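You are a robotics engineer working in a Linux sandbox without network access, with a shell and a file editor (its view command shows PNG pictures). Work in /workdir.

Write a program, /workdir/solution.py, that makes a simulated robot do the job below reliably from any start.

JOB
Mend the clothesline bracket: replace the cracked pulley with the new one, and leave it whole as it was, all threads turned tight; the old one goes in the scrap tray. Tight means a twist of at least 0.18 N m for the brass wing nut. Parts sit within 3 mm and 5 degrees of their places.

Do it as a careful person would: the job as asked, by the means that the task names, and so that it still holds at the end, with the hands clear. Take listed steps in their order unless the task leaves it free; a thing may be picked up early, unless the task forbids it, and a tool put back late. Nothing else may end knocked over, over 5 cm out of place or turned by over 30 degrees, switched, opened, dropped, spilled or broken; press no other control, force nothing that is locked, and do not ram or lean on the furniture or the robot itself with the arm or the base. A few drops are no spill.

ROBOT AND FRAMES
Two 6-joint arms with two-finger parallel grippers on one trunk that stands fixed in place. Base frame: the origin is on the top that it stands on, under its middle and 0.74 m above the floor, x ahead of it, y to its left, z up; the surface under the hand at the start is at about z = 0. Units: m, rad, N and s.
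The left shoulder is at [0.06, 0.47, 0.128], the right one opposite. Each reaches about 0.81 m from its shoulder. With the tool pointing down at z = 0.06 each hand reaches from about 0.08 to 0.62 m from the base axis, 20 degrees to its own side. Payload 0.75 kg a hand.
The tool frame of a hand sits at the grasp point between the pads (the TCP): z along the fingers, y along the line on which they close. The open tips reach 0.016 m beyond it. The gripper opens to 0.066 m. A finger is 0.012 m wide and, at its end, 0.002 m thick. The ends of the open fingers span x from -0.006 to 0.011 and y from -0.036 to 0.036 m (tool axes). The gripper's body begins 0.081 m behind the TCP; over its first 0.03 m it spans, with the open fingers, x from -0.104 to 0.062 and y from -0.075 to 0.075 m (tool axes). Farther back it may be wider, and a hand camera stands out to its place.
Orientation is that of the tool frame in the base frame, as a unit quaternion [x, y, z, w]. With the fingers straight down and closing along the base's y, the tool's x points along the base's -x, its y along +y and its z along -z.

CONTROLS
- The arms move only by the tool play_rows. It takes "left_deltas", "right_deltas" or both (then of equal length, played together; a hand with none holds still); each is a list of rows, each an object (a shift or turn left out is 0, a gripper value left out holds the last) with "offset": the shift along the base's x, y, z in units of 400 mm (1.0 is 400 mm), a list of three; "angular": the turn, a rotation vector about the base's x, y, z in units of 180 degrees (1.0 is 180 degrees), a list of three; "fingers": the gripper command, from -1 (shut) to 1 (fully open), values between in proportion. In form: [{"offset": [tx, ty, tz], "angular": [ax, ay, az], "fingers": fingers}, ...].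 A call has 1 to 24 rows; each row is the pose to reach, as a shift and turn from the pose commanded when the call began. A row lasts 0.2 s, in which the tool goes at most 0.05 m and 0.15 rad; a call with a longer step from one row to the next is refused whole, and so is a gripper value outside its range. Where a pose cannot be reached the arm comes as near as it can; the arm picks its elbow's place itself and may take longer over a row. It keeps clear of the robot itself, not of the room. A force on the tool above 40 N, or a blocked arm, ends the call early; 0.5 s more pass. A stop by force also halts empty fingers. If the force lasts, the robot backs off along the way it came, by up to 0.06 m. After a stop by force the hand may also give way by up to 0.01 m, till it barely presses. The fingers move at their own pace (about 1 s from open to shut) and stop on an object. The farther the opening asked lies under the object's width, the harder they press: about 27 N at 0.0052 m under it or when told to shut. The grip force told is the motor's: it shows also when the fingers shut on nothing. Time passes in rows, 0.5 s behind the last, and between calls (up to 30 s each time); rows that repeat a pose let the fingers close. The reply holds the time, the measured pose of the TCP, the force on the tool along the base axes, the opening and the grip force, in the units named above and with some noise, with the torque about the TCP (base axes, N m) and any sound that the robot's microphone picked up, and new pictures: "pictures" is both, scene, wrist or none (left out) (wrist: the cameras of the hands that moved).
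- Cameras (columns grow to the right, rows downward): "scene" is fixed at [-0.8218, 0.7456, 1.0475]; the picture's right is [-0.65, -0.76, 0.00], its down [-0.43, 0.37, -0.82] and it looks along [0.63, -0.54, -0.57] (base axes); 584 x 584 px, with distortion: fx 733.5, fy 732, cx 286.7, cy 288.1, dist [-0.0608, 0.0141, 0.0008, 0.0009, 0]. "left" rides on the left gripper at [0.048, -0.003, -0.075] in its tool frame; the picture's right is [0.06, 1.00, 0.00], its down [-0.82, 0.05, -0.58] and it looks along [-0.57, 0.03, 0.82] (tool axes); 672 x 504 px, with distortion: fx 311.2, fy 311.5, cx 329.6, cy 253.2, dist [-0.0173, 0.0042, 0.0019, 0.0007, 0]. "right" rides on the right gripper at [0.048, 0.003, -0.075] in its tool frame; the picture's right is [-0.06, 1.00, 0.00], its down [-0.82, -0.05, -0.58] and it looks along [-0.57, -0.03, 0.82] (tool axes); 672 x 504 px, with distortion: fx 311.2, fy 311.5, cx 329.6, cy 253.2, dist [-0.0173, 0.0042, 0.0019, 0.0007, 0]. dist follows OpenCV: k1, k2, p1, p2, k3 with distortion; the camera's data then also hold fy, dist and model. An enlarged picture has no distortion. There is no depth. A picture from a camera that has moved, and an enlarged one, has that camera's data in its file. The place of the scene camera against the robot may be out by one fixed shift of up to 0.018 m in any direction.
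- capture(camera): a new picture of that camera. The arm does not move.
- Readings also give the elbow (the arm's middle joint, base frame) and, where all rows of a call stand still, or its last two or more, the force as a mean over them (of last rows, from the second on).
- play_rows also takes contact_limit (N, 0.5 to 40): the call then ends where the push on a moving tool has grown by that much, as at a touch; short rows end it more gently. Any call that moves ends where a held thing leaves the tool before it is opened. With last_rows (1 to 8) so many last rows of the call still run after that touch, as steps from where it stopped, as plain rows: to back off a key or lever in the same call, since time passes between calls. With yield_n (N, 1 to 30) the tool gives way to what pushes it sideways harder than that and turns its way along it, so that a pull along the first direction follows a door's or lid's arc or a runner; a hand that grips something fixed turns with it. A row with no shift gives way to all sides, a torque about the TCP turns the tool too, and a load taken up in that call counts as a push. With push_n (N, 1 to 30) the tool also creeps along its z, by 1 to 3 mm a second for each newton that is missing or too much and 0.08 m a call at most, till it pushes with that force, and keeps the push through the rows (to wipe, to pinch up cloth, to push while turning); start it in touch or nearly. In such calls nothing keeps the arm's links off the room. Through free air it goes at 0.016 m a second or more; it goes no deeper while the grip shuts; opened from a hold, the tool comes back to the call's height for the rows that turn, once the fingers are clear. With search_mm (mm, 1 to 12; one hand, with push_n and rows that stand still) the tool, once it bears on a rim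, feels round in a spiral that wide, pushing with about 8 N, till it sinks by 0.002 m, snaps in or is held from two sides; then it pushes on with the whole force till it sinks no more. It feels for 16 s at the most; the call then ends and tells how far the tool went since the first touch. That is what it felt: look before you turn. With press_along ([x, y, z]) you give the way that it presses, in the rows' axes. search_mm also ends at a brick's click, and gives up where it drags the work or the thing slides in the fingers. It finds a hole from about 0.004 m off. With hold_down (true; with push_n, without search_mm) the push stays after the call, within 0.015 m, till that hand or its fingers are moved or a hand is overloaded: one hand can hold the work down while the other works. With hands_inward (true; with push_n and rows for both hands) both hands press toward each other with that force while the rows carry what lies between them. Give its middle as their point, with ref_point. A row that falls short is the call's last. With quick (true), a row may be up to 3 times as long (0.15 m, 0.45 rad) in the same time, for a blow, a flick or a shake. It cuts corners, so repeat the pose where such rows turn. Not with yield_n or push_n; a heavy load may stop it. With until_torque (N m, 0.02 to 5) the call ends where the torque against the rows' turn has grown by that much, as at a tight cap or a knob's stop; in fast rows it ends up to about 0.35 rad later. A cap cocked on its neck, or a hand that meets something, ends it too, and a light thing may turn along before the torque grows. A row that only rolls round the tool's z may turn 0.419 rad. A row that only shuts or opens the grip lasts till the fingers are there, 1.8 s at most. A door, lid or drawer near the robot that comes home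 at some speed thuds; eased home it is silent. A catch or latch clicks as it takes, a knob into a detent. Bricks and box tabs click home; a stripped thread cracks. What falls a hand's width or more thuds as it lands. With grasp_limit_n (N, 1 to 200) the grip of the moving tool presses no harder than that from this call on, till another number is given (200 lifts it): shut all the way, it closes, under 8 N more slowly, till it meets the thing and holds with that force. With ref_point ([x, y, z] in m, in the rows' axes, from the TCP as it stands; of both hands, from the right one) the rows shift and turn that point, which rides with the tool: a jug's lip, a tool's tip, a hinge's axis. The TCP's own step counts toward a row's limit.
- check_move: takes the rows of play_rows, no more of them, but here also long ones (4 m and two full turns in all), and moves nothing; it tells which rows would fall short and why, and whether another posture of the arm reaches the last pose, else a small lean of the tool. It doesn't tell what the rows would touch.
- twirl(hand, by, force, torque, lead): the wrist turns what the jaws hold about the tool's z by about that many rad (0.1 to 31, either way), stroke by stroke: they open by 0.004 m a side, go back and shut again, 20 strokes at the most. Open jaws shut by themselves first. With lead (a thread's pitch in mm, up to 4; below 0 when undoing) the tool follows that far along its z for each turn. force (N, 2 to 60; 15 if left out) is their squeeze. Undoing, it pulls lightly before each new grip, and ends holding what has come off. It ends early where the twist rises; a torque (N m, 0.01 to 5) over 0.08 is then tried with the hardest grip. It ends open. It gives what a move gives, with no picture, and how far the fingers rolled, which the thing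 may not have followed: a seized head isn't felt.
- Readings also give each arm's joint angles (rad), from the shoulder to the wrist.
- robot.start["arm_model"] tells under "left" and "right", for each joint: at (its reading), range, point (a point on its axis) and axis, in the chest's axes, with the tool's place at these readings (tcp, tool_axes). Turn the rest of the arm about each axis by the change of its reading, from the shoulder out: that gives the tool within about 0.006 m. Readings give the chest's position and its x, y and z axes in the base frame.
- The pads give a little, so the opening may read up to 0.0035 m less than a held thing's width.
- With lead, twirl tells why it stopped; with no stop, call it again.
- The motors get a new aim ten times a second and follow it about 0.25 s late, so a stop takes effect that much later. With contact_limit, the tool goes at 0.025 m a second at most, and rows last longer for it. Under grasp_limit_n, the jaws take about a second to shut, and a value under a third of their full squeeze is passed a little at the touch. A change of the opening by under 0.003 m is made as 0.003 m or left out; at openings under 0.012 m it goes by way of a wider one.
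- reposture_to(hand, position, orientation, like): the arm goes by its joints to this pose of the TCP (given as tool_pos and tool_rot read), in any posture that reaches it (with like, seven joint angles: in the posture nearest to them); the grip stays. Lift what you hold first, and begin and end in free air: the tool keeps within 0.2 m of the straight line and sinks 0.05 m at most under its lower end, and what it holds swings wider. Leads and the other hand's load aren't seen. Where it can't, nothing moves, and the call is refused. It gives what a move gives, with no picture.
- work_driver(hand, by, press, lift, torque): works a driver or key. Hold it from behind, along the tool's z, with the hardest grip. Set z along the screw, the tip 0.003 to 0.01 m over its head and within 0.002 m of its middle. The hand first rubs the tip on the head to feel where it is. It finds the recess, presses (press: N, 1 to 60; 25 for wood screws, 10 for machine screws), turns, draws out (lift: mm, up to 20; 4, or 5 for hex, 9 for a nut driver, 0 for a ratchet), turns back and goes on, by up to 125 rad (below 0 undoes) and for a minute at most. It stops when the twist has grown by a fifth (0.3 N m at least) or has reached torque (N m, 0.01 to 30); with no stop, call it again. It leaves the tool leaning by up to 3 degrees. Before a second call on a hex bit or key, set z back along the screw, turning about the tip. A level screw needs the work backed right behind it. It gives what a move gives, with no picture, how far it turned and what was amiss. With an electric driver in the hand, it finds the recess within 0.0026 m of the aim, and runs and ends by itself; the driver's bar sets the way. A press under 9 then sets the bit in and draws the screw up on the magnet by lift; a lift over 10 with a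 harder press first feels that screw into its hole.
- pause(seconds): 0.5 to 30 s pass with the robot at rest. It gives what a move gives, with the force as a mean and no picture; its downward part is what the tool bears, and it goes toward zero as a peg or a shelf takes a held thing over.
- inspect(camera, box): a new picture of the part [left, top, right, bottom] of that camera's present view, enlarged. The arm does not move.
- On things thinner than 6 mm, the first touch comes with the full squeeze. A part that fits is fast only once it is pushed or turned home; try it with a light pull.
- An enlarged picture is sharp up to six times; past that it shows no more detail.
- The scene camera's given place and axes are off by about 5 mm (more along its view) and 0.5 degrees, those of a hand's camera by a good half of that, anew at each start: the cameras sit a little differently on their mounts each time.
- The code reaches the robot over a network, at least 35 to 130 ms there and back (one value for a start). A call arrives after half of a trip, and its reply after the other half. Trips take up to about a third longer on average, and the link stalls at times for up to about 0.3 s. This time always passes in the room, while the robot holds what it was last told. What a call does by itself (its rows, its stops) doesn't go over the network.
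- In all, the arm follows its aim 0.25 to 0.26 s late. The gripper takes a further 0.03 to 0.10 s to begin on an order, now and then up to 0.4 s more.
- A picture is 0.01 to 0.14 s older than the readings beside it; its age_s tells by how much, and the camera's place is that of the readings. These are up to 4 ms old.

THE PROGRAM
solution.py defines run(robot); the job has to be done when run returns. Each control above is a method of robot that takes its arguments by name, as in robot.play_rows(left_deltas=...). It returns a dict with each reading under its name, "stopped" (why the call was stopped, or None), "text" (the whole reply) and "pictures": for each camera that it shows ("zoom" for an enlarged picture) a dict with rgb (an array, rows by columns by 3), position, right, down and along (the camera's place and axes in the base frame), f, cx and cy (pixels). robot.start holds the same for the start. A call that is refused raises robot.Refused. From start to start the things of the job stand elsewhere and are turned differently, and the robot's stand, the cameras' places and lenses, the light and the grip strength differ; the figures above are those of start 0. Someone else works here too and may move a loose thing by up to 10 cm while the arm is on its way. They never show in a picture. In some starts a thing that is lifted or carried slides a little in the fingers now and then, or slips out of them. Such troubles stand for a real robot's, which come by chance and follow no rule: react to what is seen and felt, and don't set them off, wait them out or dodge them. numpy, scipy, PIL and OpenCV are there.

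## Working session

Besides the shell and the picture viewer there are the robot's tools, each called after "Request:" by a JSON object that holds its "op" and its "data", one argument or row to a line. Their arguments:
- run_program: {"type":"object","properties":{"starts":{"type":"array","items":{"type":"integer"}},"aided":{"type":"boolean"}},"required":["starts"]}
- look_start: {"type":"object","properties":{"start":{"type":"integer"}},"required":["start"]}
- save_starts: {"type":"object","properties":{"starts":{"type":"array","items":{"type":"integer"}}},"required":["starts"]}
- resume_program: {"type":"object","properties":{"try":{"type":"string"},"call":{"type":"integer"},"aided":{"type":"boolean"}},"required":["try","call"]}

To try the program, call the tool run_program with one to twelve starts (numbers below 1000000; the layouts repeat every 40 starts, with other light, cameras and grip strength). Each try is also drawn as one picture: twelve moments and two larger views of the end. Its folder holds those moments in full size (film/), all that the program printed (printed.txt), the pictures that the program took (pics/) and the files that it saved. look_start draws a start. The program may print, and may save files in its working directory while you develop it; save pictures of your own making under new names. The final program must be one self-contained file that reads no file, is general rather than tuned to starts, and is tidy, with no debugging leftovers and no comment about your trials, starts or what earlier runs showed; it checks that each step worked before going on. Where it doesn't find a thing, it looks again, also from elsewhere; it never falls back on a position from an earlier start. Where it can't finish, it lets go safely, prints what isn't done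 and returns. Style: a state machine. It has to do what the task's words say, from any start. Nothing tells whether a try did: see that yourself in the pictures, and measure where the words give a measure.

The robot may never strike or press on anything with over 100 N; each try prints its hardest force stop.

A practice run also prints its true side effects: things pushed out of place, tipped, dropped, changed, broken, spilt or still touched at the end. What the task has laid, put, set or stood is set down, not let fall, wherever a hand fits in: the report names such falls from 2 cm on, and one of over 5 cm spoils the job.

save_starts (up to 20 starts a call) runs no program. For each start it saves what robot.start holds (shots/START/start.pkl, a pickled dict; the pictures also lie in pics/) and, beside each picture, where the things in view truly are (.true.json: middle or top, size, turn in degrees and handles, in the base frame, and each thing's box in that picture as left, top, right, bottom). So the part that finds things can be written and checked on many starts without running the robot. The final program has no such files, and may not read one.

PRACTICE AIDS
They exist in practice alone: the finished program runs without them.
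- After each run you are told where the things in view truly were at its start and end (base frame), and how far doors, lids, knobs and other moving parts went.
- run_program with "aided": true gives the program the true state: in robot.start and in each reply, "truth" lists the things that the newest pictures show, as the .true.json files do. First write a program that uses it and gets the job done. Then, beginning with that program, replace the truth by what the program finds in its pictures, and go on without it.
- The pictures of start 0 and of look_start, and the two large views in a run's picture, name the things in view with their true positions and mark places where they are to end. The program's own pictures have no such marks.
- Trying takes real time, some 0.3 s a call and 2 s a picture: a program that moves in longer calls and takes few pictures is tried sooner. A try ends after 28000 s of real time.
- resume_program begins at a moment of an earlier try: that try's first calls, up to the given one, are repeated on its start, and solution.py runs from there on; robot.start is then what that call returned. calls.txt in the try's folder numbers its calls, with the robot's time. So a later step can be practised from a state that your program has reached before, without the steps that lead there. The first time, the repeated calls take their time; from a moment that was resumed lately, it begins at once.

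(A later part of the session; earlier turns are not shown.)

```bash
cd /workdir/dev; cat src/30_arm.py src/40_room.py
```

```text
# ---------------------------------------------------------------- arms

class Trouble(Exception):
    """A step did not go as planned."""


class Arm:
    """One arm.  Its poses are the best guess of the true ones: the readings plus the slack.

    The slack is six joint offsets and a shift of the base; sightings of the bracket update it.
    """

    JOINTS = [0, 1, 3, 4, 5, 6]
    SHAKE = np.array([1, 1.5, -1.3, 1, 1, 1]) * 0.014

    def __init__(self, robot, side):
        self.robot, self.side = robot, side
        model, chest = robot.start['arm_model'][side], np.array(robot.start['chest position'])
        self.rest = np.array(model['at'])[self.JOINTS]
        self.limits = np.array(model['range'])[self.JOINTS]
        self.pivots = np.array(model['point'])[self.JOINTS] + chest
        self.axes = np.array(model['axis'])[self.JOINTS]
        self.axes /= np.linalg.norm(self.axes, axis=1, keepdims=True)
        self.rest_pose = frame(Rotation.from_matrix(np.array(model['tool_axes']).T).as_matrix(), model['tcp'] + chest)
        self.shoulder = self.pivots[1]
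        self.outward = np.sign(self.shoulder[1])
        self.slack, self.aligned_at = np.zeros(9), self.rest
        self.load = None
        self.read(robot.start)
        self.aim = self.joints
        self.listed_mount = inverse(self.chain(self.joints)[0]) @ camera_pose(robot.start['pictures'][side])
        self.mount, self.gains = self.listed_mount, np.ones(3)

    def chain(self, joints):
        """The tool's pose as the robot would read it, and its Jacobian."""
        pose, pivots, axes = np.eye(4), np.empty((6, 3)), np.empty((6, 3))
        for k, (pivot, axis, angle) in enumerate(zip(self.pivots, self.axes, joints - self.rest)):
            pivots[k], axes[k], rotation = apply(pose, pivot), pose[:3, :3] @ axis, turn(axis * angle)
            pose = pose @ frame(rotation, pivot - rotation @ pivot)
        pose = pose @ self.rest_pose
        return pose, np.vstack([np.cross(axes, pose[:3, 3] - pivots).T, axes.T])

    def solve(self, goal, joints):
        """Joint angles near the given ones at which the tool reads goal, and what is left over."""
        for _ in range(25):
            pose, jacobian = self.chain(joints)
            error = gap(goal, pose)
            if abs(error).max() < 1e-5:
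                break
            step = np.linalg.solve(jacobian.T @ jacobian + 1e-6 * np.eye(6), jacobian.T @ error)
            joints = joints + step * min(1, 0.5 / abs(step).max())
        return joints, abs(error).max()

    def where(self, joints, change=0.0):
        slack = self.slack + change
        return shifted(self.chain(joints + slack[:6])[0], slack[6:])

    @property
    def pose(self):
        return self.where(self.joints)

    def joints_for(self, pose, near=None):
        """Joint angles that put the tool at pose, or None if there are none within the limits."""
        seed = self.rest.copy() if near is None else near
        if near is None:
            old, new = (np.arctan2(*(p[:3, 3] - self.shoulder)[1::-1]) for p in (self.rest_pose, pose))
            seed[0] += wrap(new - old) * self.axes[0, 2]
            now, jacobian = self.chain(seed)
            seed[5] += wrap(yaw_of(pose) - yaw_of(now)) * np.sign(jacobian[5, 5])
        joints, error = self.solve(shifted(pose, -self.slack[6:]), seed + self.slack[:6])
        joints = joints - self.slack[:6]
        if near is None:
            joints[5] = wrap(joints[5])
        margin = 0.02 if near is not None else 0.1
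        within = (joints > self.limits[:, 0] + margin).all() and (joints < self.limits[:, 1] - margin).all()
        return joints if error < 1e-4 and within else None

    def must_reach(self, pose, near):
        joints = self.joints_for(pose, near)
        if joints is None:
            raise Trouble(f'the {self.side} hand cannot reach {pose[:3, 3].round(3)}')
        return joints

    def strain(self, pose):
        """How awkward the pose is for this arm: 0 at an easy reach, 1 when stretched or folded."""
        reach = np.linalg.norm(pose[:3, 3] - 0.2 * pose[:3, 2] - self.shoulder)
        return ((reach - 0.38) / 0.19) ** 4 if reach < 0.597 else np.inf

    def between(self, start, end, step):
        """Poses on the straight line between two postures, each with joint angles close to it."""
        a, b = self.where(start)[:3, 3], self.where(end)[:3, 3]
        turning = sum(np.linalg.norm(gap(self.where(start + (end - start) * (k + 1) / 4),
                                         self.where(start + (end - start) * k / 4))[3:]) for k in range(4))
        count = int(max(np.linalg.norm(b - a) / step, turning / 0.11)) + 1
        for share in np.arange(1, count + 1) / count:
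            joints = start + share * (end - start)
            yield frame(self.where(joints)[:3, :3], a + share * (b - a)), joints

    def line(self, start, end, step):
        return [self.solve(shifted(pose, -self.slack[6:]), joints + self.slack[:6])[0] - self.slack[:6]
                for pose, joints in self.between(start, end, step)]

    def overhead(self, joints):
        """A few postures on the way from the present one to another, well above the table."""
        lifted = np.array([0, -0.25, 0, 0, 0, 0])
        return [self.aim + (joints - self.aim) * share + lifted * np.sin(np.pi * share) for share in np.linspace(0.125, 1, 8)]

    def rows(self, path):
        start = self.chain(self.aim)[0]
        changes = [gap(self.chain(joints)[0], start) for joints in path]
        return [{'offset': (change[:3] / 0.4).tolist(), 'angular': (change[3:] / np.pi).tolist()} for change in changes]

    def accepts(self, path):
        """Whether the robot could follow the path without meeting itself."""
        picks = np.unique(np.linspace(0, len(path) - 1, 24).round().astype(int))
        try:
            reply = self.robot.check_move(**{self.side + '_deltas': self.rows([path[k] for k in picks])})
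        except self.robot.Refused:
            return False
        return 'fall short' not in reply['text']

    def read(self, reply):
        reading = frame(Rotation.from_quat(reply[self.side + '_tool_rot']).as_matrix(), reply[self.side + '_tool_pos'])
        self.joints = self.solve(reading, np.array(reply[self.side + '_joint angles'])[self.JOINTS])[0]
        self.width = reply[self.side + '_width']
        self.force, self.torque = np.array(reply[self.side + '_force']), np.array(reply[self.side + '_torque'])

    def play(self, path, opening=None, **options):
        """Go through the joint angles in path.  Gives False if one of the options ended it early."""
        for first in range(0, len(path), 24):
            rows = self.rows(path[first:first + 24])
            if opening is not None:
                rows = [dict(row, fingers=opening / 0.033 - 1) for row in rows]
            reply = self.robot.play_rows(**{self.side + '_deltas': rows}, **options)
            self.read(reply)
            stop, short = reply['stopped'] or '', 'out of reach' in reply['text']
            self.aim = self.joints if stop or short or 'push_n' in options else path[first:first + 24][-1]
            if self.load and ('left the tool' in stop or self.width < self.load.kind.width / 2 - 0.002):
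                raise Trouble(f'the {self.load.name} slipped out of the fingers')
            if short or stop and not options:
                raise Trouble(f'the {self.side} arm fell short: {stop or "out of reach"}')
            if stop:
                return False
        return True

    def glide(self, pose, step=0.012):
        self.play(self.line(self.aim, self.must_reach(pose, self.aim), step))

    def shift(self, shift, step=0.012):
        self.glide(shifted(self.where(self.aim), shift), step)

    def settle(self, pose, tolerance=0.0012):
        """Come to rest at pose.  A fading shake frees the joints from their friction."""
        goal = self.must_reach(pose, self.aim)
        for trust in (0.9, 0.6, 0.6):
            self.play(self.line(self.aim, goal, 0.012) + [goal + self.SHAKE * (1 - k / 12) * (-1) ** k for k in range(13)])
            self.aim = self.aim + trust * (self.joints - self.aim)
            if np.linalg.norm(gap(pose, self.pose)[:3]) < tolerance:
                break

    def fingers(self, opening):
        self.play([self.aim] * 2, opening)

    def let_go(self, opening):
        self.load = None
        self.fingers(opening)

    def press(self, force, rows=2, **options):
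        """Creep straight down until the hand pushes with that force."""
        self.play([self.aim] * rows, push_n=force, press_along=[0, 0, -1], **options)

    def twist(self, pivot, angle, rise=0.0, **options):
        """Turn the hand about the upright line through pivot, anticlockwise from above."""
        start, path, count = self.where(self.aim), [self.aim], int(abs(angle) / 0.145) + 1
        for share in np.arange(1, count + 1) / count:
            path.append(self.must_reach(shifted(spun(start, pivot, angle * share), UP * rise * share), path[-1]))
        return self.play(path[1:], **options)

    def roll(self, angle):
        """Turn the wrist alone, anticlockwise from above."""
        change = np.r_[np.zeros(5), angle * np.sign(self.chain(self.aim)[1][5, 5])]
        count = int(abs(angle) / 0.4) + 1
        self.play([self.aim + change * k / count for k in range(1, count + 1)])

    def capture(self):
        return self.robot.capture(camera=self.side)['pictures'][self.side]

    def view(self, picture=None):
        picture = picture or self.capture()
        view = View(picture, self.gains)
        view.arm, view.width = self, self.width
        view.joints = self.solve(camera_pose(picture) @ inverse(self.listed_mount), self.joints)[0]
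        return view

    def align_camera(self, picture):
        """Find where the camera truly sits, from the outline of the open fingers."""
        view, body = View(picture, self.gains), fingers_body(self.width)
        view.pose = self.listed_mount
        fit = view.fit(body, lambda x: view.pose @ inverse(moved(view.pose, x)), np.diag([0.003] * 3 + [0.005] * 3),
                       view.match(body, np.eye(4), 40, True)[1], True, (12, 8, 4, 2, 2))
        if fit.support > 0.7:
            self.mount = moved(self.listed_mount, fit.values)
        return fit.support > 0.7


# ---------------------------------------------------------------- the room

class Thing:
    """A loose thing.  Its place is 'seat', 'table', 'tray', 'hand' or None while it is unknown."""

    def __init__(self, name, kind, seat=None, place=None):
        self.name, self.kind, self.seat, self.place = name, kind, seat, place
        self.pose = None        # in the room, as last seen
        self.in_hand = None     # in the tool's axes, while it is held
        self.tight = place == 'seat'


class Room:
    """What is known about the table and the things on it."""

    CELL, CORNER, CELLS = 0.005, np.array([-0.35, -0.7]), (220, 280)

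    def __init__(self, arms):
        self.arms, self.bracket = arms, None
        # The covariance of the bracket's x, y and yaw and of both arms' slack.
        self.doubt = np.diag(np.square([0.03, 0.03, 0.1] + 2 * [0.03, 0.03, 0.03, 0.04, 0.04, 0.04, 0.002, 0.002, 0.002]))
        self.nuts = [Thing('wing nut', NUT, at(x, 0, 0.088), 'seat') for x in (-0.09, 0.09)]
        self.bar = Thing('keeper bar', BAR, at(z=0.078), 'seat')
        self.old = Thing('cracked pulley', pulley_kind('cream'), at(z=0.059), 'seat')
        self.new = Thing('new pulley', pulley_kind('green'), at(z=0.059))
        self.tray = Thing('scrap tray', TRAY)
        self.things = self.nuts + [self.bar, self.old, self.new, self.tray]
        self.free = np.zeros(self.CELLS, bool)
        self.margin = np.ones(self.CELLS)

    def seat_of(self, thing):
        return self.bracket @ thing.seat

    def lying(self, without=()):
        return [thing for thing in self.things
                if thing.place not in (None, 'hand') and thing.pose is not None and thing not in without]

    def furnish(self, view, without=(), bracket=True):
        """Tell the view where its camera is and what else is in sight."""
        arm = view.arm
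        view.tool = arm.where(view.joints)
        view.pose = view.tool @ arm.mount
        view.below = [(thing.kind.body, thing.pose) for thing in self.lying(without)]
        if bracket and self.bracket is not None:
            view.below.append((BRACKET.body, self.bracket))
        view.above = [(fingers_body(view.width), view.tool)]
        if arm.load and arm.load not in without:
            view.above.append((arm.load.kind.body, view.tool @ arm.load.in_hand))

    def assembly(self, without=()):
        """The bracket with the pulley and bar that sit on it, as one body."""
        seated = [thing for thing in (self.old, self.new, self.bar) if thing.place == 'seat' and thing not in without]
        parts = [part._replace(points=apply(thing.seat, part.points), traced=part.colour != 'cream')
                 for thing in seated for part in thing.kind.body]
        return BRACKET.body + parts, seated

    def put_bracket(self, pose):
        for thing in self.things:
            if thing.place == 'seat':
                thing.pose = pose @ (thing.seat if self.bracket is None else inverse(self.bracket) @ thing.pose)
        self.bracket = pose

    def find_bracket(self, views):
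        """Look for two green pulleys with the bar between them, and take the clearest sighting."""
        body, sightings = self.assembly()[0], []
        for view in views:
            self.furnish(view)
            spots = [point for point, area in view.blobs('green', 0.07) if 2e-4 < area < 5e-3 and np.hypot(*point[:2]) < 0.6]
            guesses = [at(*(a + b)[:2] / 2, 0, np.arctan2(*(a - b)[1::-1]) + error) for a, b in itertools.combinations(spots, 2)
                       if 0.14 < np.linalg.norm(a - b) < 0.24 for error in (-0.2, -0.1, 0, 0.1, 0.2)]
            sightings.append(self.sight(view, body, guesses, 30, (0.02, 0.02, 0.02, 0.04, 0.04, 0.1)))
        quality, pose = max(sightings, key=lambda sighting: sighting[0])
        if quality < 80 or abs(pose[2, 3]) > 0.04:
            return False
        self.put_bracket(at(*apply(pose, 0.08 * UP)[:2], 0, yaw_of(pose)))
        aligned = [view for view in views if self.align(view)]
        # The steel arm is longer at the end that bears the wall plate.
        votes = 0
        for view, end in itertools.product(aligned, (-1, 1)):
            self.furnish(view)
            pixels = view.pixels(apply(inverse(view.pose) @ self.bracket, box(np.arange(170, 181, 2) * end, (-5, 0, 5), (56,))))
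            votes += end * (view.inside(pixels) & (sample(view.shows['grey'].view(np.uint8), pixels[None])[0] > 0)).sum()
        if votes < 0:
            self.put_bracket(self.bracket @ at(yaw=np.pi))
        return True

    def align(self, view, without=()):
        """Update the arms' slack and the bracket's pose from what the view shows of the bracket."""
        arm, (body, seated) = view.arm, self.assembly(without)
        self.furnish(view, seated, bracket=False)
        first = 3 + 9 * self.arms.index(arm)
        drift = np.zeros(len(self.doubt))
        drift[first:first + 6] = 0.003 + 0.015 * min(np.linalg.norm((view.joints - arm.aligned_at) * [1, 1, 1, 1, 1, 0.2]), 1)
        spread = np.linalg.cholesky(self.doubt + np.diag(drift ** 2))

        def bracket(x):
            return moved(self.bracket, np.r_[x[:2], 0, 0, 0, x[2]])

        def seen(x):
            return view.tool @ inverse(arm.where(view.joints, x[first:first + 9])) @ bracket(x)
        score, match = view.match(body, self.bracket, 50)
        for start in [match] * int(score > 0.15) + [None]:
            fit = view.fit(body, seen, spread, start)
            if fit.support > 0.65 and fit.edges > 40 and np.linalg.norm(np.linalg.solve(spread, fit.values)) < 6:
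                self.put_bracket(bracket(fit.values))
                self.doubt, arm.aligned_at = fit.spread @ fit.spread.T, view.joints
                for each, change in zip(self.arms, fit.values[3:].reshape(2, 9)):
                    each.slack = each.slack + change
                return True
        return False

    @staticmethod
    def sight(view, body, guesses, reach, spread):
        """Fit the body from the most promising guesses.  Gives the best fit's quality and pose."""
        matches = sorted((view.match(body, guess, reach) for guess in guesses), key=lambda match: -match[0])
        best = 0, None
        for score, pose in matches[:4]:
            if score > max(0.2, 0.7 * matches[0][0]):
                fit = view.fit(body, lambda x: moved(pose, x), np.diag(spread))
                quality = fit.edges * fit.support ** 3
                if fit.support > 0.65 and fit.edges > 15 and quality > best[0]:
                    best = quality, moved(pose, fit.values)
        return best

    def follow(self, view, thing):
        """Look for a thing close to where it was last seen."""
        self.furnish(view, [thing])
        spread = (0.01, 0.01, 0.004, 0.02, 0.02, 0.3)
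        for yaws, reach in ((angles(2, np.pi) if thing is self.tray else [0], 40), (thing.kind.yaws, 80)):
            pose = self.sight(view, thing.kind.body, [level(thing.pose) @ at(yaw=yaw) for yaw in yaws], reach, spread)[1]
            if pose is not None:
                thing.pose = pose
                return True
        return False

    def search(self, views, thing):
        """Look for a thing anywhere on the table, and take its clearest sighting."""
        colour = next(part.colour for part in thing.kind.body if part.colour)
        size, best = np.prod(np.ptp(thing.kind.points, axis=0)[:2]), 0
        for view in views:
            self.furnish(view, [thing])
            spots = [point for point, area in view.blobs(colour, thing.kind.height / 2)
                     if 0.12 * size < area < 2.5 * size and np.hypot(*point[:2]) < 0.62]
            for point in spots[:8]:
                guesses = [at(*point[:2], 0, yaw) for yaw in thing.kind.yaws]
                quality, pose = self.sight(view, thing.kind.body, guesses, 60, (0.02, 0.02, 0.008, 0.03, 0.03, 0.3))
                if quality > best and abs(pose[2, 3]) < 0.03 and self.on_wood(view, thing, pose):
                    best, thing.pose, thing.place = quality, at(*pose[:2, 3], 0, yaw_of(pose)), 'table'
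        return best > 0

    @staticmethod
    def on_wood(view, thing, pose):
        """Whether bare table shows round the thing, as it does not round a printed one."""
        strokes, numbers = view.paint(thing.kind.body, pose)
        own = np.array([stroke.own for stroke in strokes] + [False])[numbers]
        ring = (cv2.dilate(own.view(np.uint8), np.ones((21, 21))) > 0) & (numbers < 0)
        return ring.any() and view.shows['wood'][ring].mean() > 0.4

    def measure_hold(self, view, thing):
        """Find how the thing sits in the fingers."""
        self.furnish(view, [thing])
        spread = np.diag([0.004, 0.0007, 0.004, 0.02, 0.15, 0.3 if thing.kind is NUT else 0.03])
        for tilt in (0, -0.35, 0.35, -0.7, 0.7):
            pad = at(z=0.012)
            guess = pad @ turned(y=tilt) @ inverse(pad) @ thing.in_hand
            start = view.match(thing.kind.body, view.tool @ guess, 30, True)[1] if thing.kind is not BAR else None
            fit = view.fit(thing.kind.body, lambda x: view.tool @ moved(guess, x), spread, start, True, (14, 8, 5, 3, 2))
            if fit.support > 0.65 and fit.edges > 25:
                thing.in_hand = moved(guess, fit.values)
                return True
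        return False

    def cells(self):
        return np.dstack([np.moveaxis(np.indices(self.CELLS), 0, -1) * self.CELL + self.CORNER, np.zeros(self.CELLS)])

    def map_table(self, views):
        """Mark where bare table was seen.  Anything else that is not a known thing is an obstacle."""
        cells = self.cells()
        for view in views:
            self.furnish(view)
            points = apply(inverse(view.pose), cells)
            pixels, wood = view.pixels(points), view.shows['wood'] & (view.paint()[1] < 0)
            seen = (points[..., 2] > 0) & view.inside(pixels) & (sample(wood.view(np.uint8), np.clip(pixels, 0, 2000)) > 0)
            self.free |= ndimage.binary_opening(seen, iterations=2)
        known = self.distances(cells.reshape(-1, 1, 3) + 0.02 * UP, unknown=False).min(axis=1).reshape(self.CELLS) < 0.035
        if self.tray.pose is not None:
            known |= np.linalg.norm(cells - self.tray.pose[:3, 3], axis=2) < 0.05
        patches = ndimage.label(ndimage.binary_closing(self.free | known, iterations=2))[0]
        low = patches == np.bincount(patches[patches > 0]).argmax()
        self.margin = (ndimage.distance_transform_edt(low) - ndimage.distance_transform_edt(~low)) * self.CELL

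    def lookup(self, grid, points):
        index = np.clip(np.round((points[..., :2] - self.CORNER) / self.CELL).astype(int), 0, np.subtract(self.CELLS, 1))
        return grid[index[..., 0], index[..., 1]]

    def distances(self, points, without=(), unknown=True):
        """For each cloud of points, how near it comes to each obstacle."""
        obstacles = [(POLE, np.eye(4))] + [(thing.kind.solids, thing.pose) for thing in self.lying(without)]
        if self.bracket is not None:
            obstacles.append((BRACKET.solids, self.bracket))
        columns = []
        for solids, pose in obstacles:
            local = apply(inverse(pose), points.reshape(-1, 3)).astype(np.float32).T
            gaps = [(faces[:, :3].astype(np.float32) @ local + faces[:, 3:].astype(np.float32)).max(axis=0) for faces in solids]
            columns.append(np.min(gaps, axis=0).reshape(len(points), -1).min(axis=1))
        if unknown:
            # What was not seen as table may rise steeply, up to the height of a standing leaflet.
            z = points[..., 2]
            columns.append(np.maximum(self.lookup(self.margin, points) + (z - 0.01) / 3, z - 0.27).min(axis=1))
        return np.array(columns).T
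```

```bash
cd /workdir/dev; cat src/50_plan.py; cat dev_tail.py; cat tv.py
```

```text
# ---------------------------------------------------------------- planning

# A hand's pose at a thing, and the way (a unit vector) along which it comes and goes.
Move = namedtuple('Move', 'cost arm pose way')
NO_MOVE = Move(np.inf, None, None, None)
HOVER = 0.075


def crowding(distances):
    """What it costs to come that near to the obstacles (the last axis)."""
    cost = 3 * (np.clip(1 - distances / 0.025, 0, None) ** 2 + np.clip(1 - distances / 0.005, 0, None) ** 2).sum(axis=-1)
    return np.where(distances.min(axis=-1) < -0.003, np.inf, cost)


class Planner:
    """Chooses hands, grasps, free spots and routes."""

    def __init__(self, room):
        self.room = room

    def best(self, options, clouds, without):
        """The cheapest of the moves that the robot can make.  clouds(move) is the space that one sweeps."""
        options = [move._replace(cost=move.cost + move.arm.strain(move.pose)) for move in options]
        options = sorted((move for move in options if move.cost < np.inf), key=lambda move: move.cost)[:160]
        if not options:
            return NO_MOVE
        costs = crowding(self.room.distances(np.array([clouds(move) for move in options]), without))
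        costs += [move.cost for move in options]
        refusals = 0
        for k in np.argsort(costs):
            _, arm, pose, way = options[k]
            if costs[k] == np.inf or refusals == 12:
                break
            low = arm.joints_for(pose)
            high = None if low is None else arm.joints_for(shifted(pose, way * HOVER), low)
            if high is not None:
                if arm.accepts(arm.overhead(high) + arm.line(high, low, 0.02)):
                    return options[k]._replace(cost=costs[k])
                refusals += 1
        return NO_MOVE

    def pick(self, arm, thing, grasps):
        """The best of the grasps, coming from above or along the leaning fingers."""
        hand, loose = hand_points(thing.kind.opening), thing.place != 'seat'

        def clouds(move):
            return np.vstack([apply(move.pose, hand) + move.way * step for step in (0, 0.02, 0.045, HOVER)]
                             + [apply(thing.pose, thing.kind.points) + move.way * step for step in (0.015, 0.03, 0.045, 0.06) if loose])
        options = []
        for pose in (thing.pose @ grasp for grasp in grasps):
            lean = np.pi - tilt_of(pose)
            cost = 2 * lean + 0.05 * abs(yaw_from(arm.pose, pose))
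            options += [Move(cost, arm, pose, way) for way in [UP] + [-pose[:3, 2]] * int(loose and lean > 0.1)]
        return self.best(options, clouds, [thing])

    def drag(self, arm, tray, shift):
        """The best pinch on the tray's wall for drawing it by shift."""
        hand = hand_points(TRAY.opening)
        options = [Move(0, arm, tray.pose @ grasp, UP) for grasp in TRAY.grasps[0]]
        return self.best(options, lambda move: np.vstack([apply(move.pose, hand) + UP * step + shift * share
                                                          for step in (0, 0.03, HOVER) for share in (0, 1)]), [tray])

    def put(self, arm, thing, in_hand, goals):
        """The best hand pose that brings the held thing to one of the goals, given as (cost, pose)."""
        hand, count = hand_points(thing.kind.opening), len(thing.kind.grasps[0])
        seated = apart(goals[0][1], self.room.seat_of(thing)) < 0.001 if goals else False
        points = hand if seated else np.vstack([hand, apply(in_hand, thing.kind.points)])
        options = [Move(cost, arm, goal @ at(yaw=yaw) @ inverse(in_hand), UP) for cost, goal in goals for yaw in angles(count)]
        options = [move._replace(cost=move.cost + 0.1 * abs(yaw_from(arm.pose, move.pose))) for move in options]
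        return self.best(options, lambda move: np.vstack([apply(move.pose, points) + UP * step
                                                          for step in (0, 0.02, 0.045, HOVER)]), [thing])

    def transfer(self, thing, goals):
        """The best pick from which the same hand can go on to a goal, or else the best pick of all."""
        picks = sorted(((self.pick(arm, thing, grasps), grasps[0]) for arm in self.room.arms for grasps in thing.kind.grasps),
                       key=lambda entry: entry[0].cost)
        best, least = picks[0][0], picks[0][0].cost + 12
        for move, grasp in picks:
            if goals and move.cost < least:
                total = move.cost + self.put(move.arm, thing, inverse(grasp), goals).cost
                if total < least:
                    best, least = move, total
        return best

    def spots(self, thing, near, arms):
        """Free places on the table for the thing, as (cost, pose): near a pose, and within the arms' reach."""
        room, steps = self.room, np.arange(-0.3, 0.31, 0.02)
        yaws = {id(BAR): angles(2, np.pi), id(NUT): angles(4, np.pi)}.get(id(thing.kind), [0]) + np.array(yaw_of(room.bracket))
        poses = [at(near[0, 3] + x, near[1, 3] + y, 0, yaw) for x in steps for y in steps for yaw in yaws]
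        points = np.array([apply(pose, thing.kind.points) for pose in poses])
        space = np.minimum(room.distances(points, [thing], unknown=False).min(axis=1), room.lookup(room.margin, points).min(axis=1) - 0.02)
        costs = [3 * apart(pose, near) + 100 * max(0.05 - clear, 0) + sum(arm.strain(pose @ grasp_at(0, 0)) for arm in arms)
                 if clear > 0.02 and pose[0, 3] > 0.06 and room.lookup(room.free, pose[:3, 3]) else np.inf
                 for pose, clear in zip(poses, space)]
        return [(costs[k], poses[k]) for k in np.argsort(costs)[:10] if costs[k] < np.inf]

    def tray_spots(self):
        """The places in the tray that are most open from above, as (cost, pose)."""
        room = self.room
        poses = [level(room.tray.pose) @ at(x, y, 0.004) for x in np.linspace(-0.021, 0.021, 7) for y in np.linspace(-0.016, 0.016, 5)]
        column = np.vstack([room.old.kind.points + UP * height for height in np.arange(0, 0.11, 0.018)])
        costs = crowding(room.distances(np.array([apply(pose, column) for pose in poses]), [room.old])) / 2
        return [(costs[k], poses[k]) for k in np.argsort(costs)[:6] if costs[k] < np.inf]

    def strokes(self, nut, arms):
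        """The hand's pose in the middle of the half turn in which it works the nut on its stud."""
        seat, hand, best = self.room.seat_of(nut), hand_points(NUT.opening), NO_MOVE
        options = [(arm, seat @ grasp_at(0.0075, yaw)) for arm in arms for yaw in angles(48)]
        sweep = np.vstack([apply(turned(z=angle), hand) for angle in np.linspace(-1.7, 1.7, 9)])
        costs = crowding(self.room.distances(np.array([apply(pose, sweep) for _, pose in options]), [nut]))
        costs += [arm.strain(pose) + 0.05 * abs(wrap(2 * yaw_of(inverse(seat) @ pose) + np.pi)) for arm, pose in options]
        for k in np.argsort(costs):
            arm, pose = options[k]
            joints = arm.joints_for(pose) if costs[k] < np.inf else None
            high = None if joints is None else arm.joints_for(shifted(pose, UP * HOVER), joints)
            if high is not None and abs(joints[5]) < arm.limits[5, 1] - np.pi / 2 - 0.16:
                rolls = [joints + [0, 0, 0, 0, 0, angle] for angle in (0, 0.8, 1.65, 0.8, 0, -0.8, -1.65)]
                if arm.accepts(arm.overhead(high) + rolls):
                    return Move(costs[k], arm, pose, UP)
        return best

    def route(self, arm, pose):
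        """The joint angles at the corners of a clear way to the pose: up, across and down."""
        end, start = arm.joints_for(pose), arm.where(arm.aim)
        if end is None:
            raise Trouble(f'the {arm.side} hand cannot reach {pose[:3, 3].round(3)}')
        points = hand_points(max(arm.width, 0.05))
        if arm.load:
            points = np.vstack([points, apply(arm.load.in_hand, arm.load.kind.points)])
        routes, least = [], np.inf
        for cost, height, bow in sorted((3 * height + 4 * bow, height, bow) for height in np.arange(0.06, 0.34, 0.03)
                                        for bow in (0, 0.07, 0.14)):
            if cost > least + 0.5:
                break
            a, b = (shifted(p, UP * max(height - p[2, 3], 0)) for p in (start, pose))
            stops = [arm.joints_for(a, arm.aim), arm.joints_for(b, end)]
            if bow and not any(stop is None for stop in stops):
                middle, joints = (a[:3, 3] + b[:3, 3]) / 2, (stops[0] + stops[1]) / 2
                away = middle * [1, 1, 0] + [0.02, 0, 0]
                stops.insert(1, arm.joints_for(frame(arm.where(joints)[:3, :3], middle + bow * away / np.linalg.norm(away)), joints))
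            if any(stop is None for stop in stops) or any(np.allclose(stops[k], route[1][k]) and len(stops) + 1 == len(route[1])
                                                          and np.allclose(stops[1], route[1][1]) for route in routes for k in (0,)):
                continue
            swept = np.vstack([apply(p, points) for leg in zip(stops, stops[1:]) for p, _ in arm.between(*leg, 0.025)])
            distances = np.r_[self.room.distances(swept[None])[0], swept[:, 2].min()]
            routes.append((cost + crowding(distances - 0.008), stops + [end]))
            least = min(least, routes[-1][0])
        for cost, stops in sorted(routes, key=lambda route: route[0])[:6]:
            if cost < np.inf and arm.accepts([q for leg in zip([arm.aim] + stops, stops) for q in arm.line(*leg, 0.04)]):
                return stops
        raise Trouble(f'the {arm.side} hand has no clear way to {pose[:3, 3].round(3)}')




# ---- development instrumentation (not part of the final program) ----
import pickle as _pk, time as _time, builtins as _bi, os as _os
np.set_printoptions(precision=4, suppress=True, linewidth=250)
_LOG = open('dbg.txt', 'w'); _S = {'n': 0, 't': 0, 'truth': None, 'shot': 0, 'last': None, 'pic': None}
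def dbg(*a): _bi.print('%4d %6.1f' % (_S['n'], _S['t']), *a, file=_LOG, flush=True)
def print(*a):
    dbg('##', *a); t = ' '.join(str(x) for x in a)
    if ':' in t: _bi.print(_S['n'], t)
def _mm(v): return (np.asarray(v) * 1e3).round(1).tolist()
class _Rec:
    def __init__(s, robot): s._r = robot; s.start = robot.start; s.Refused = robot.Refused
    def __getattr__(s, name):
        f = getattr(s._r, name)
        def call(**k):
            _S['n'] += 1; r = f(**k); _S['t'] = r.get('time', _S['t'])
            if name == 'capture': _S['truth'] = r.get('truth'); _S['pic'] = list(r['pictures'].values())[0]
            if name == 'check_move' and 'fall short' in r['text']: dbg('   check:', r['text'][:170])
            if name == 'play_rows':
                h = 'left' if 'left_deltas' in k else 'right'
                x = [l for l in r['text'].split('\n') if not l.startswith(('left_', 'right_', 'chest', 'time', 'truth', 'stops so')) and 'joints allow' not in l]
                o = {a: b for a, b in k.items() if 'deltas' not in a and a != 'press_along'}
                if x or o or np.linalg.norm(r[h + '_force']) > 22: dbg('   play', h, len(k[h + '_deltas']), o, _mm(r[h + '_tool_pos']), 'F', r[h + '_force'], 'Tz', r[h + '_torque'][2], 'w', r[h + '_width'], [l[:150] for l in x] or '')
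            return r
        return call
def _true(th, pose):
    key = {'wing nut': 'brass wing nut', 'new pulley': 'pulley'}.get(th.name, th.name)
    T = [t for t in _S['truth'] or [] if t['name'] == key and 'centre' in t]
    if not T or pose is None: return ''
    t = min(T, key=lambda t: np.linalg.norm(t['centre'] - pose[:3, 3])); c = apply(pose, UP * th.kind.height / 2)
    return 'TRUE %s y%d t%d err %s' % (_mm(t['centre']), t['yaw'], t['tilt'], _mm(c - t['centre']))
def _p(pose): return 'None' if pose is None else '%s y%.0f t%.1f' % (_mm(pose[:3, 3]), np.degrees(yaw_of(pose)), np.degrees(min(tilt_of(pose), np.pi - tilt_of(pose))))
def _save(view, body, pose, held, tag, ok):
    if not hasattr(view, 'pic') or (ok and not _os.environ.get('ALL') and not SAVE_ALL): return
    pic = view.pic; K = np.eye(3); K[:2, :2] = np.diag(view.focus); K[:2, 2] = view.centre
    name = 'v%04d_%s%s' % (view.n, tag, '' if ok else '_FAIL')
    im = cv2.undistort(np.ascontiguousarray(pic['rgb']), K, np.array(pic['dist'], float))[..., ::-1].copy()
    for c, P, p, n in view.outline(body, pose, held):
        for a, b in zip(p, view.edges(c, p, n, 2)): cv2.circle(im, (int(round(a[0])), int(round(a[1]))), 0, (255, 255, 0) if abs(b) < 1.2 else (255, 0, 255), -1)
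    cv2.imwrite(name + '.jpg', im, [1, 92])
    if not ok: _pk.dump(dict(pic=pic, gains=view.arm.gains, pose=view.pose, tool=view.tool, below=[([tuple(p) for p in b], w) for b, w in view.below], above=[([tuple(p) for p in b], w) for b, w in view.above], body=[tuple(p) for p in body], where=pose, held=held), open(name + '.pkl', 'wb'))
def _wrap(cls, name):
    def deco(g):
        f = getattr(cls, name); raw = cls.__dict__[name]
        h = lambda *a, **k: g(f, *a, **k)
        h.__name__ = name
        setattr(cls, name, staticmethod(h) if isinstance(raw, staticmethod) else h)
    return deco
@_wrap(Arm, 'view')
def _(f, s, picture=None):
    v = f(s, picture); v.pic = picture or _S['pic']; v.n = _S['n']; return v
@_wrap(View, 'fit')
def _(f, s, *a, **k):
    r = f(s, *a, **k); _S['fit'] = '%.2f/%d' % (r.support, r.edges); _S['fits'] = _S.get('fits', []) + [_S['fit']]; return r
@_wrap(Room, 'align')
def _(f, s, view, without=()):
    a = view.arm; b = inverse(s.bracket) @ a.where(view.joints); _S['fits'] = []; ok = f(s, view, without)
    e = gap(inverse(s.bracket) @ a.where(view.joints), b)
    dbg('   align', a.side, ok, _S['fits'], _mm(e[:3]), np.degrees(e[3:]).round(1).tolist())
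    if SAVE_ALL > 1: s.furnish(view, s.assembly(without)[1], bracket=False); _save(view, s.assembly(without)[0], s.bracket, False, 'align', True)
    return ok
@_wrap(Room, 'follow')
def _(f, s, view, th):
    b = th.pose; _S['fits'] = []; ok = f(s, view, th)
    dbg('  follow', th.name, ok, _S['fits'], _p(th.pose), 'd', _mm(th.pose[:3, 3] - b[:3, 3]), 'tool', _mm(apply(inverse(view.tool), th.pose[:3, 3])), _true(th, th.pose)); _save(view, th.kind.body, th.pose, False, 'follow', ok); return ok
@_wrap(Room, 'search')
def _(f, s, views, th):
    _S['fits'] = []; ok = f(s, views, th); dbg('  search', th.name, ok, _S['fits'][:8], _p(th.pose), _true(th, th.pose))
    if len(views) == 1 and th.pose is not None: _save(views[0], th.kind.body, th.pose, False, 'search', ok)
    return ok
@_wrap(Room, 'measure_hold')
def _(f, s, view, th):
    _S['fits'] = []; ok = f(s, view, th); w = view.tool @ th.in_hand
    dbg('  hold', th.name, ok, _S['fits'], _p(th.in_hand), 'w', view.width, 'at', _p(w), _true(th, w)); _save(view, th.kind.body, w, True, 'hold', ok); return ok
@_wrap(Arm, 'settle')
def _(f, s, pose, *a):
    n = _S['n']; f(s, pose, *a); dbg('   settle', _S['n'] - n, _p(pose), _mm(s.pose[:3, 3] - pose[:3, 3]), 'F', s.force.tolist())
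@_wrap(Arm, 'twist')
def _(f, s, pivot, angle, *a, **k):
    r = f(s, pivot, angle, *a, **k); dbg('   twist %.2f' % angle, 'Tz', s.torque[2], 'F', s.force.tolist(), 'w', s.width, 'j7 %.2f' % s.joints[5]); return r
@_wrap(Arm, 'shift')
def _(f, s, d, *a):
    p = s.pose[:3, 3]; f(s, d, *a); dbg('   shift', _mm(d), '->', _mm(s.pose[:3, 3] - p), 'F', s.force.tolist(), 'w', s.width)
for _n in ('transfer', 'put', 'strokes', 'drag'):
    @_wrap(Planner, _n)
    def _(f, s, *a, _n=_n):
        t = _time.process_time(); m = f(s, *a); dbg(' plan', _n, 'none' if m.arm is None else '%s %.2f %s %s' % (m.arm.side, m.cost, _p(m.pose), m.way.round(2)), '%.1fs' % (_time.process_time() - t)); return m
@_wrap(Planner, 'route')
def _(f, s, arm, pose):
    t = _time.process_time(); r = f(s, arm, pose); dbg('  route', arm.side, [(arm.where(q)[:3, 3] * 1e3).round().astype(int).tolist() for q in r], '%.1fs' % (_time.process_time() - t)); return r
SAVE_ALL = 0
def run(robot):
    job = Job(_Rec(robot))
    try: job.run()
    except Exception:
        import traceback; dbg(traceback.format_exc()); _bi.print(traceback.format_exc()[-600:])
    dbg('bracket', _p(job.room.bracket), [a.slack for a in job.arms])
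    _bi.print('calls', _S['n'], 'time', _S['t'])
# offline test helpers
import pickle, glob, time, sys, json
for f in ('00_head', '10_shapes', '20_sight', '30_arm', '40_room'): exec(open(f'/workdir/dev/src/{f}.py').read())
np.set_printoptions(precision=4, suppress=True, linewidth=200)
def loadpic(path):
    d = pickle.load(open(f'/workdir/runs/{path}.pkl', 'rb')); d['pic']['rgb'] = cv2.imread(f'/workdir/runs/{path}.png')[..., ::-1].copy(); return d
def toolpose(l, h): return frame(Rotation.from_quat(l[h + '_tool_rot']).as_matrix(), l[h + '_tool_pos'])
def draw(v, pic, items, held=False):
    K = np.eye(3); K[:2, :2] = np.diag(v.focus); K[:2, 2] = v.centre
    im = cv2.undistort(pic['rgb'], K, np.array(pic.get('dist', [0] * 5), float))[..., ::-1].copy()
    for body, pose in items:
        for c, P, p, n in v.outline(body, pose, held):
            o = v.edges(c, p, n, 2)
            for a, b in zip(p, o): im[int(round(a[1])), int(round(a[0]))] = (255, 255, 0) if abs(b) < 1.2 else (255, 0, 255)
    return im
```

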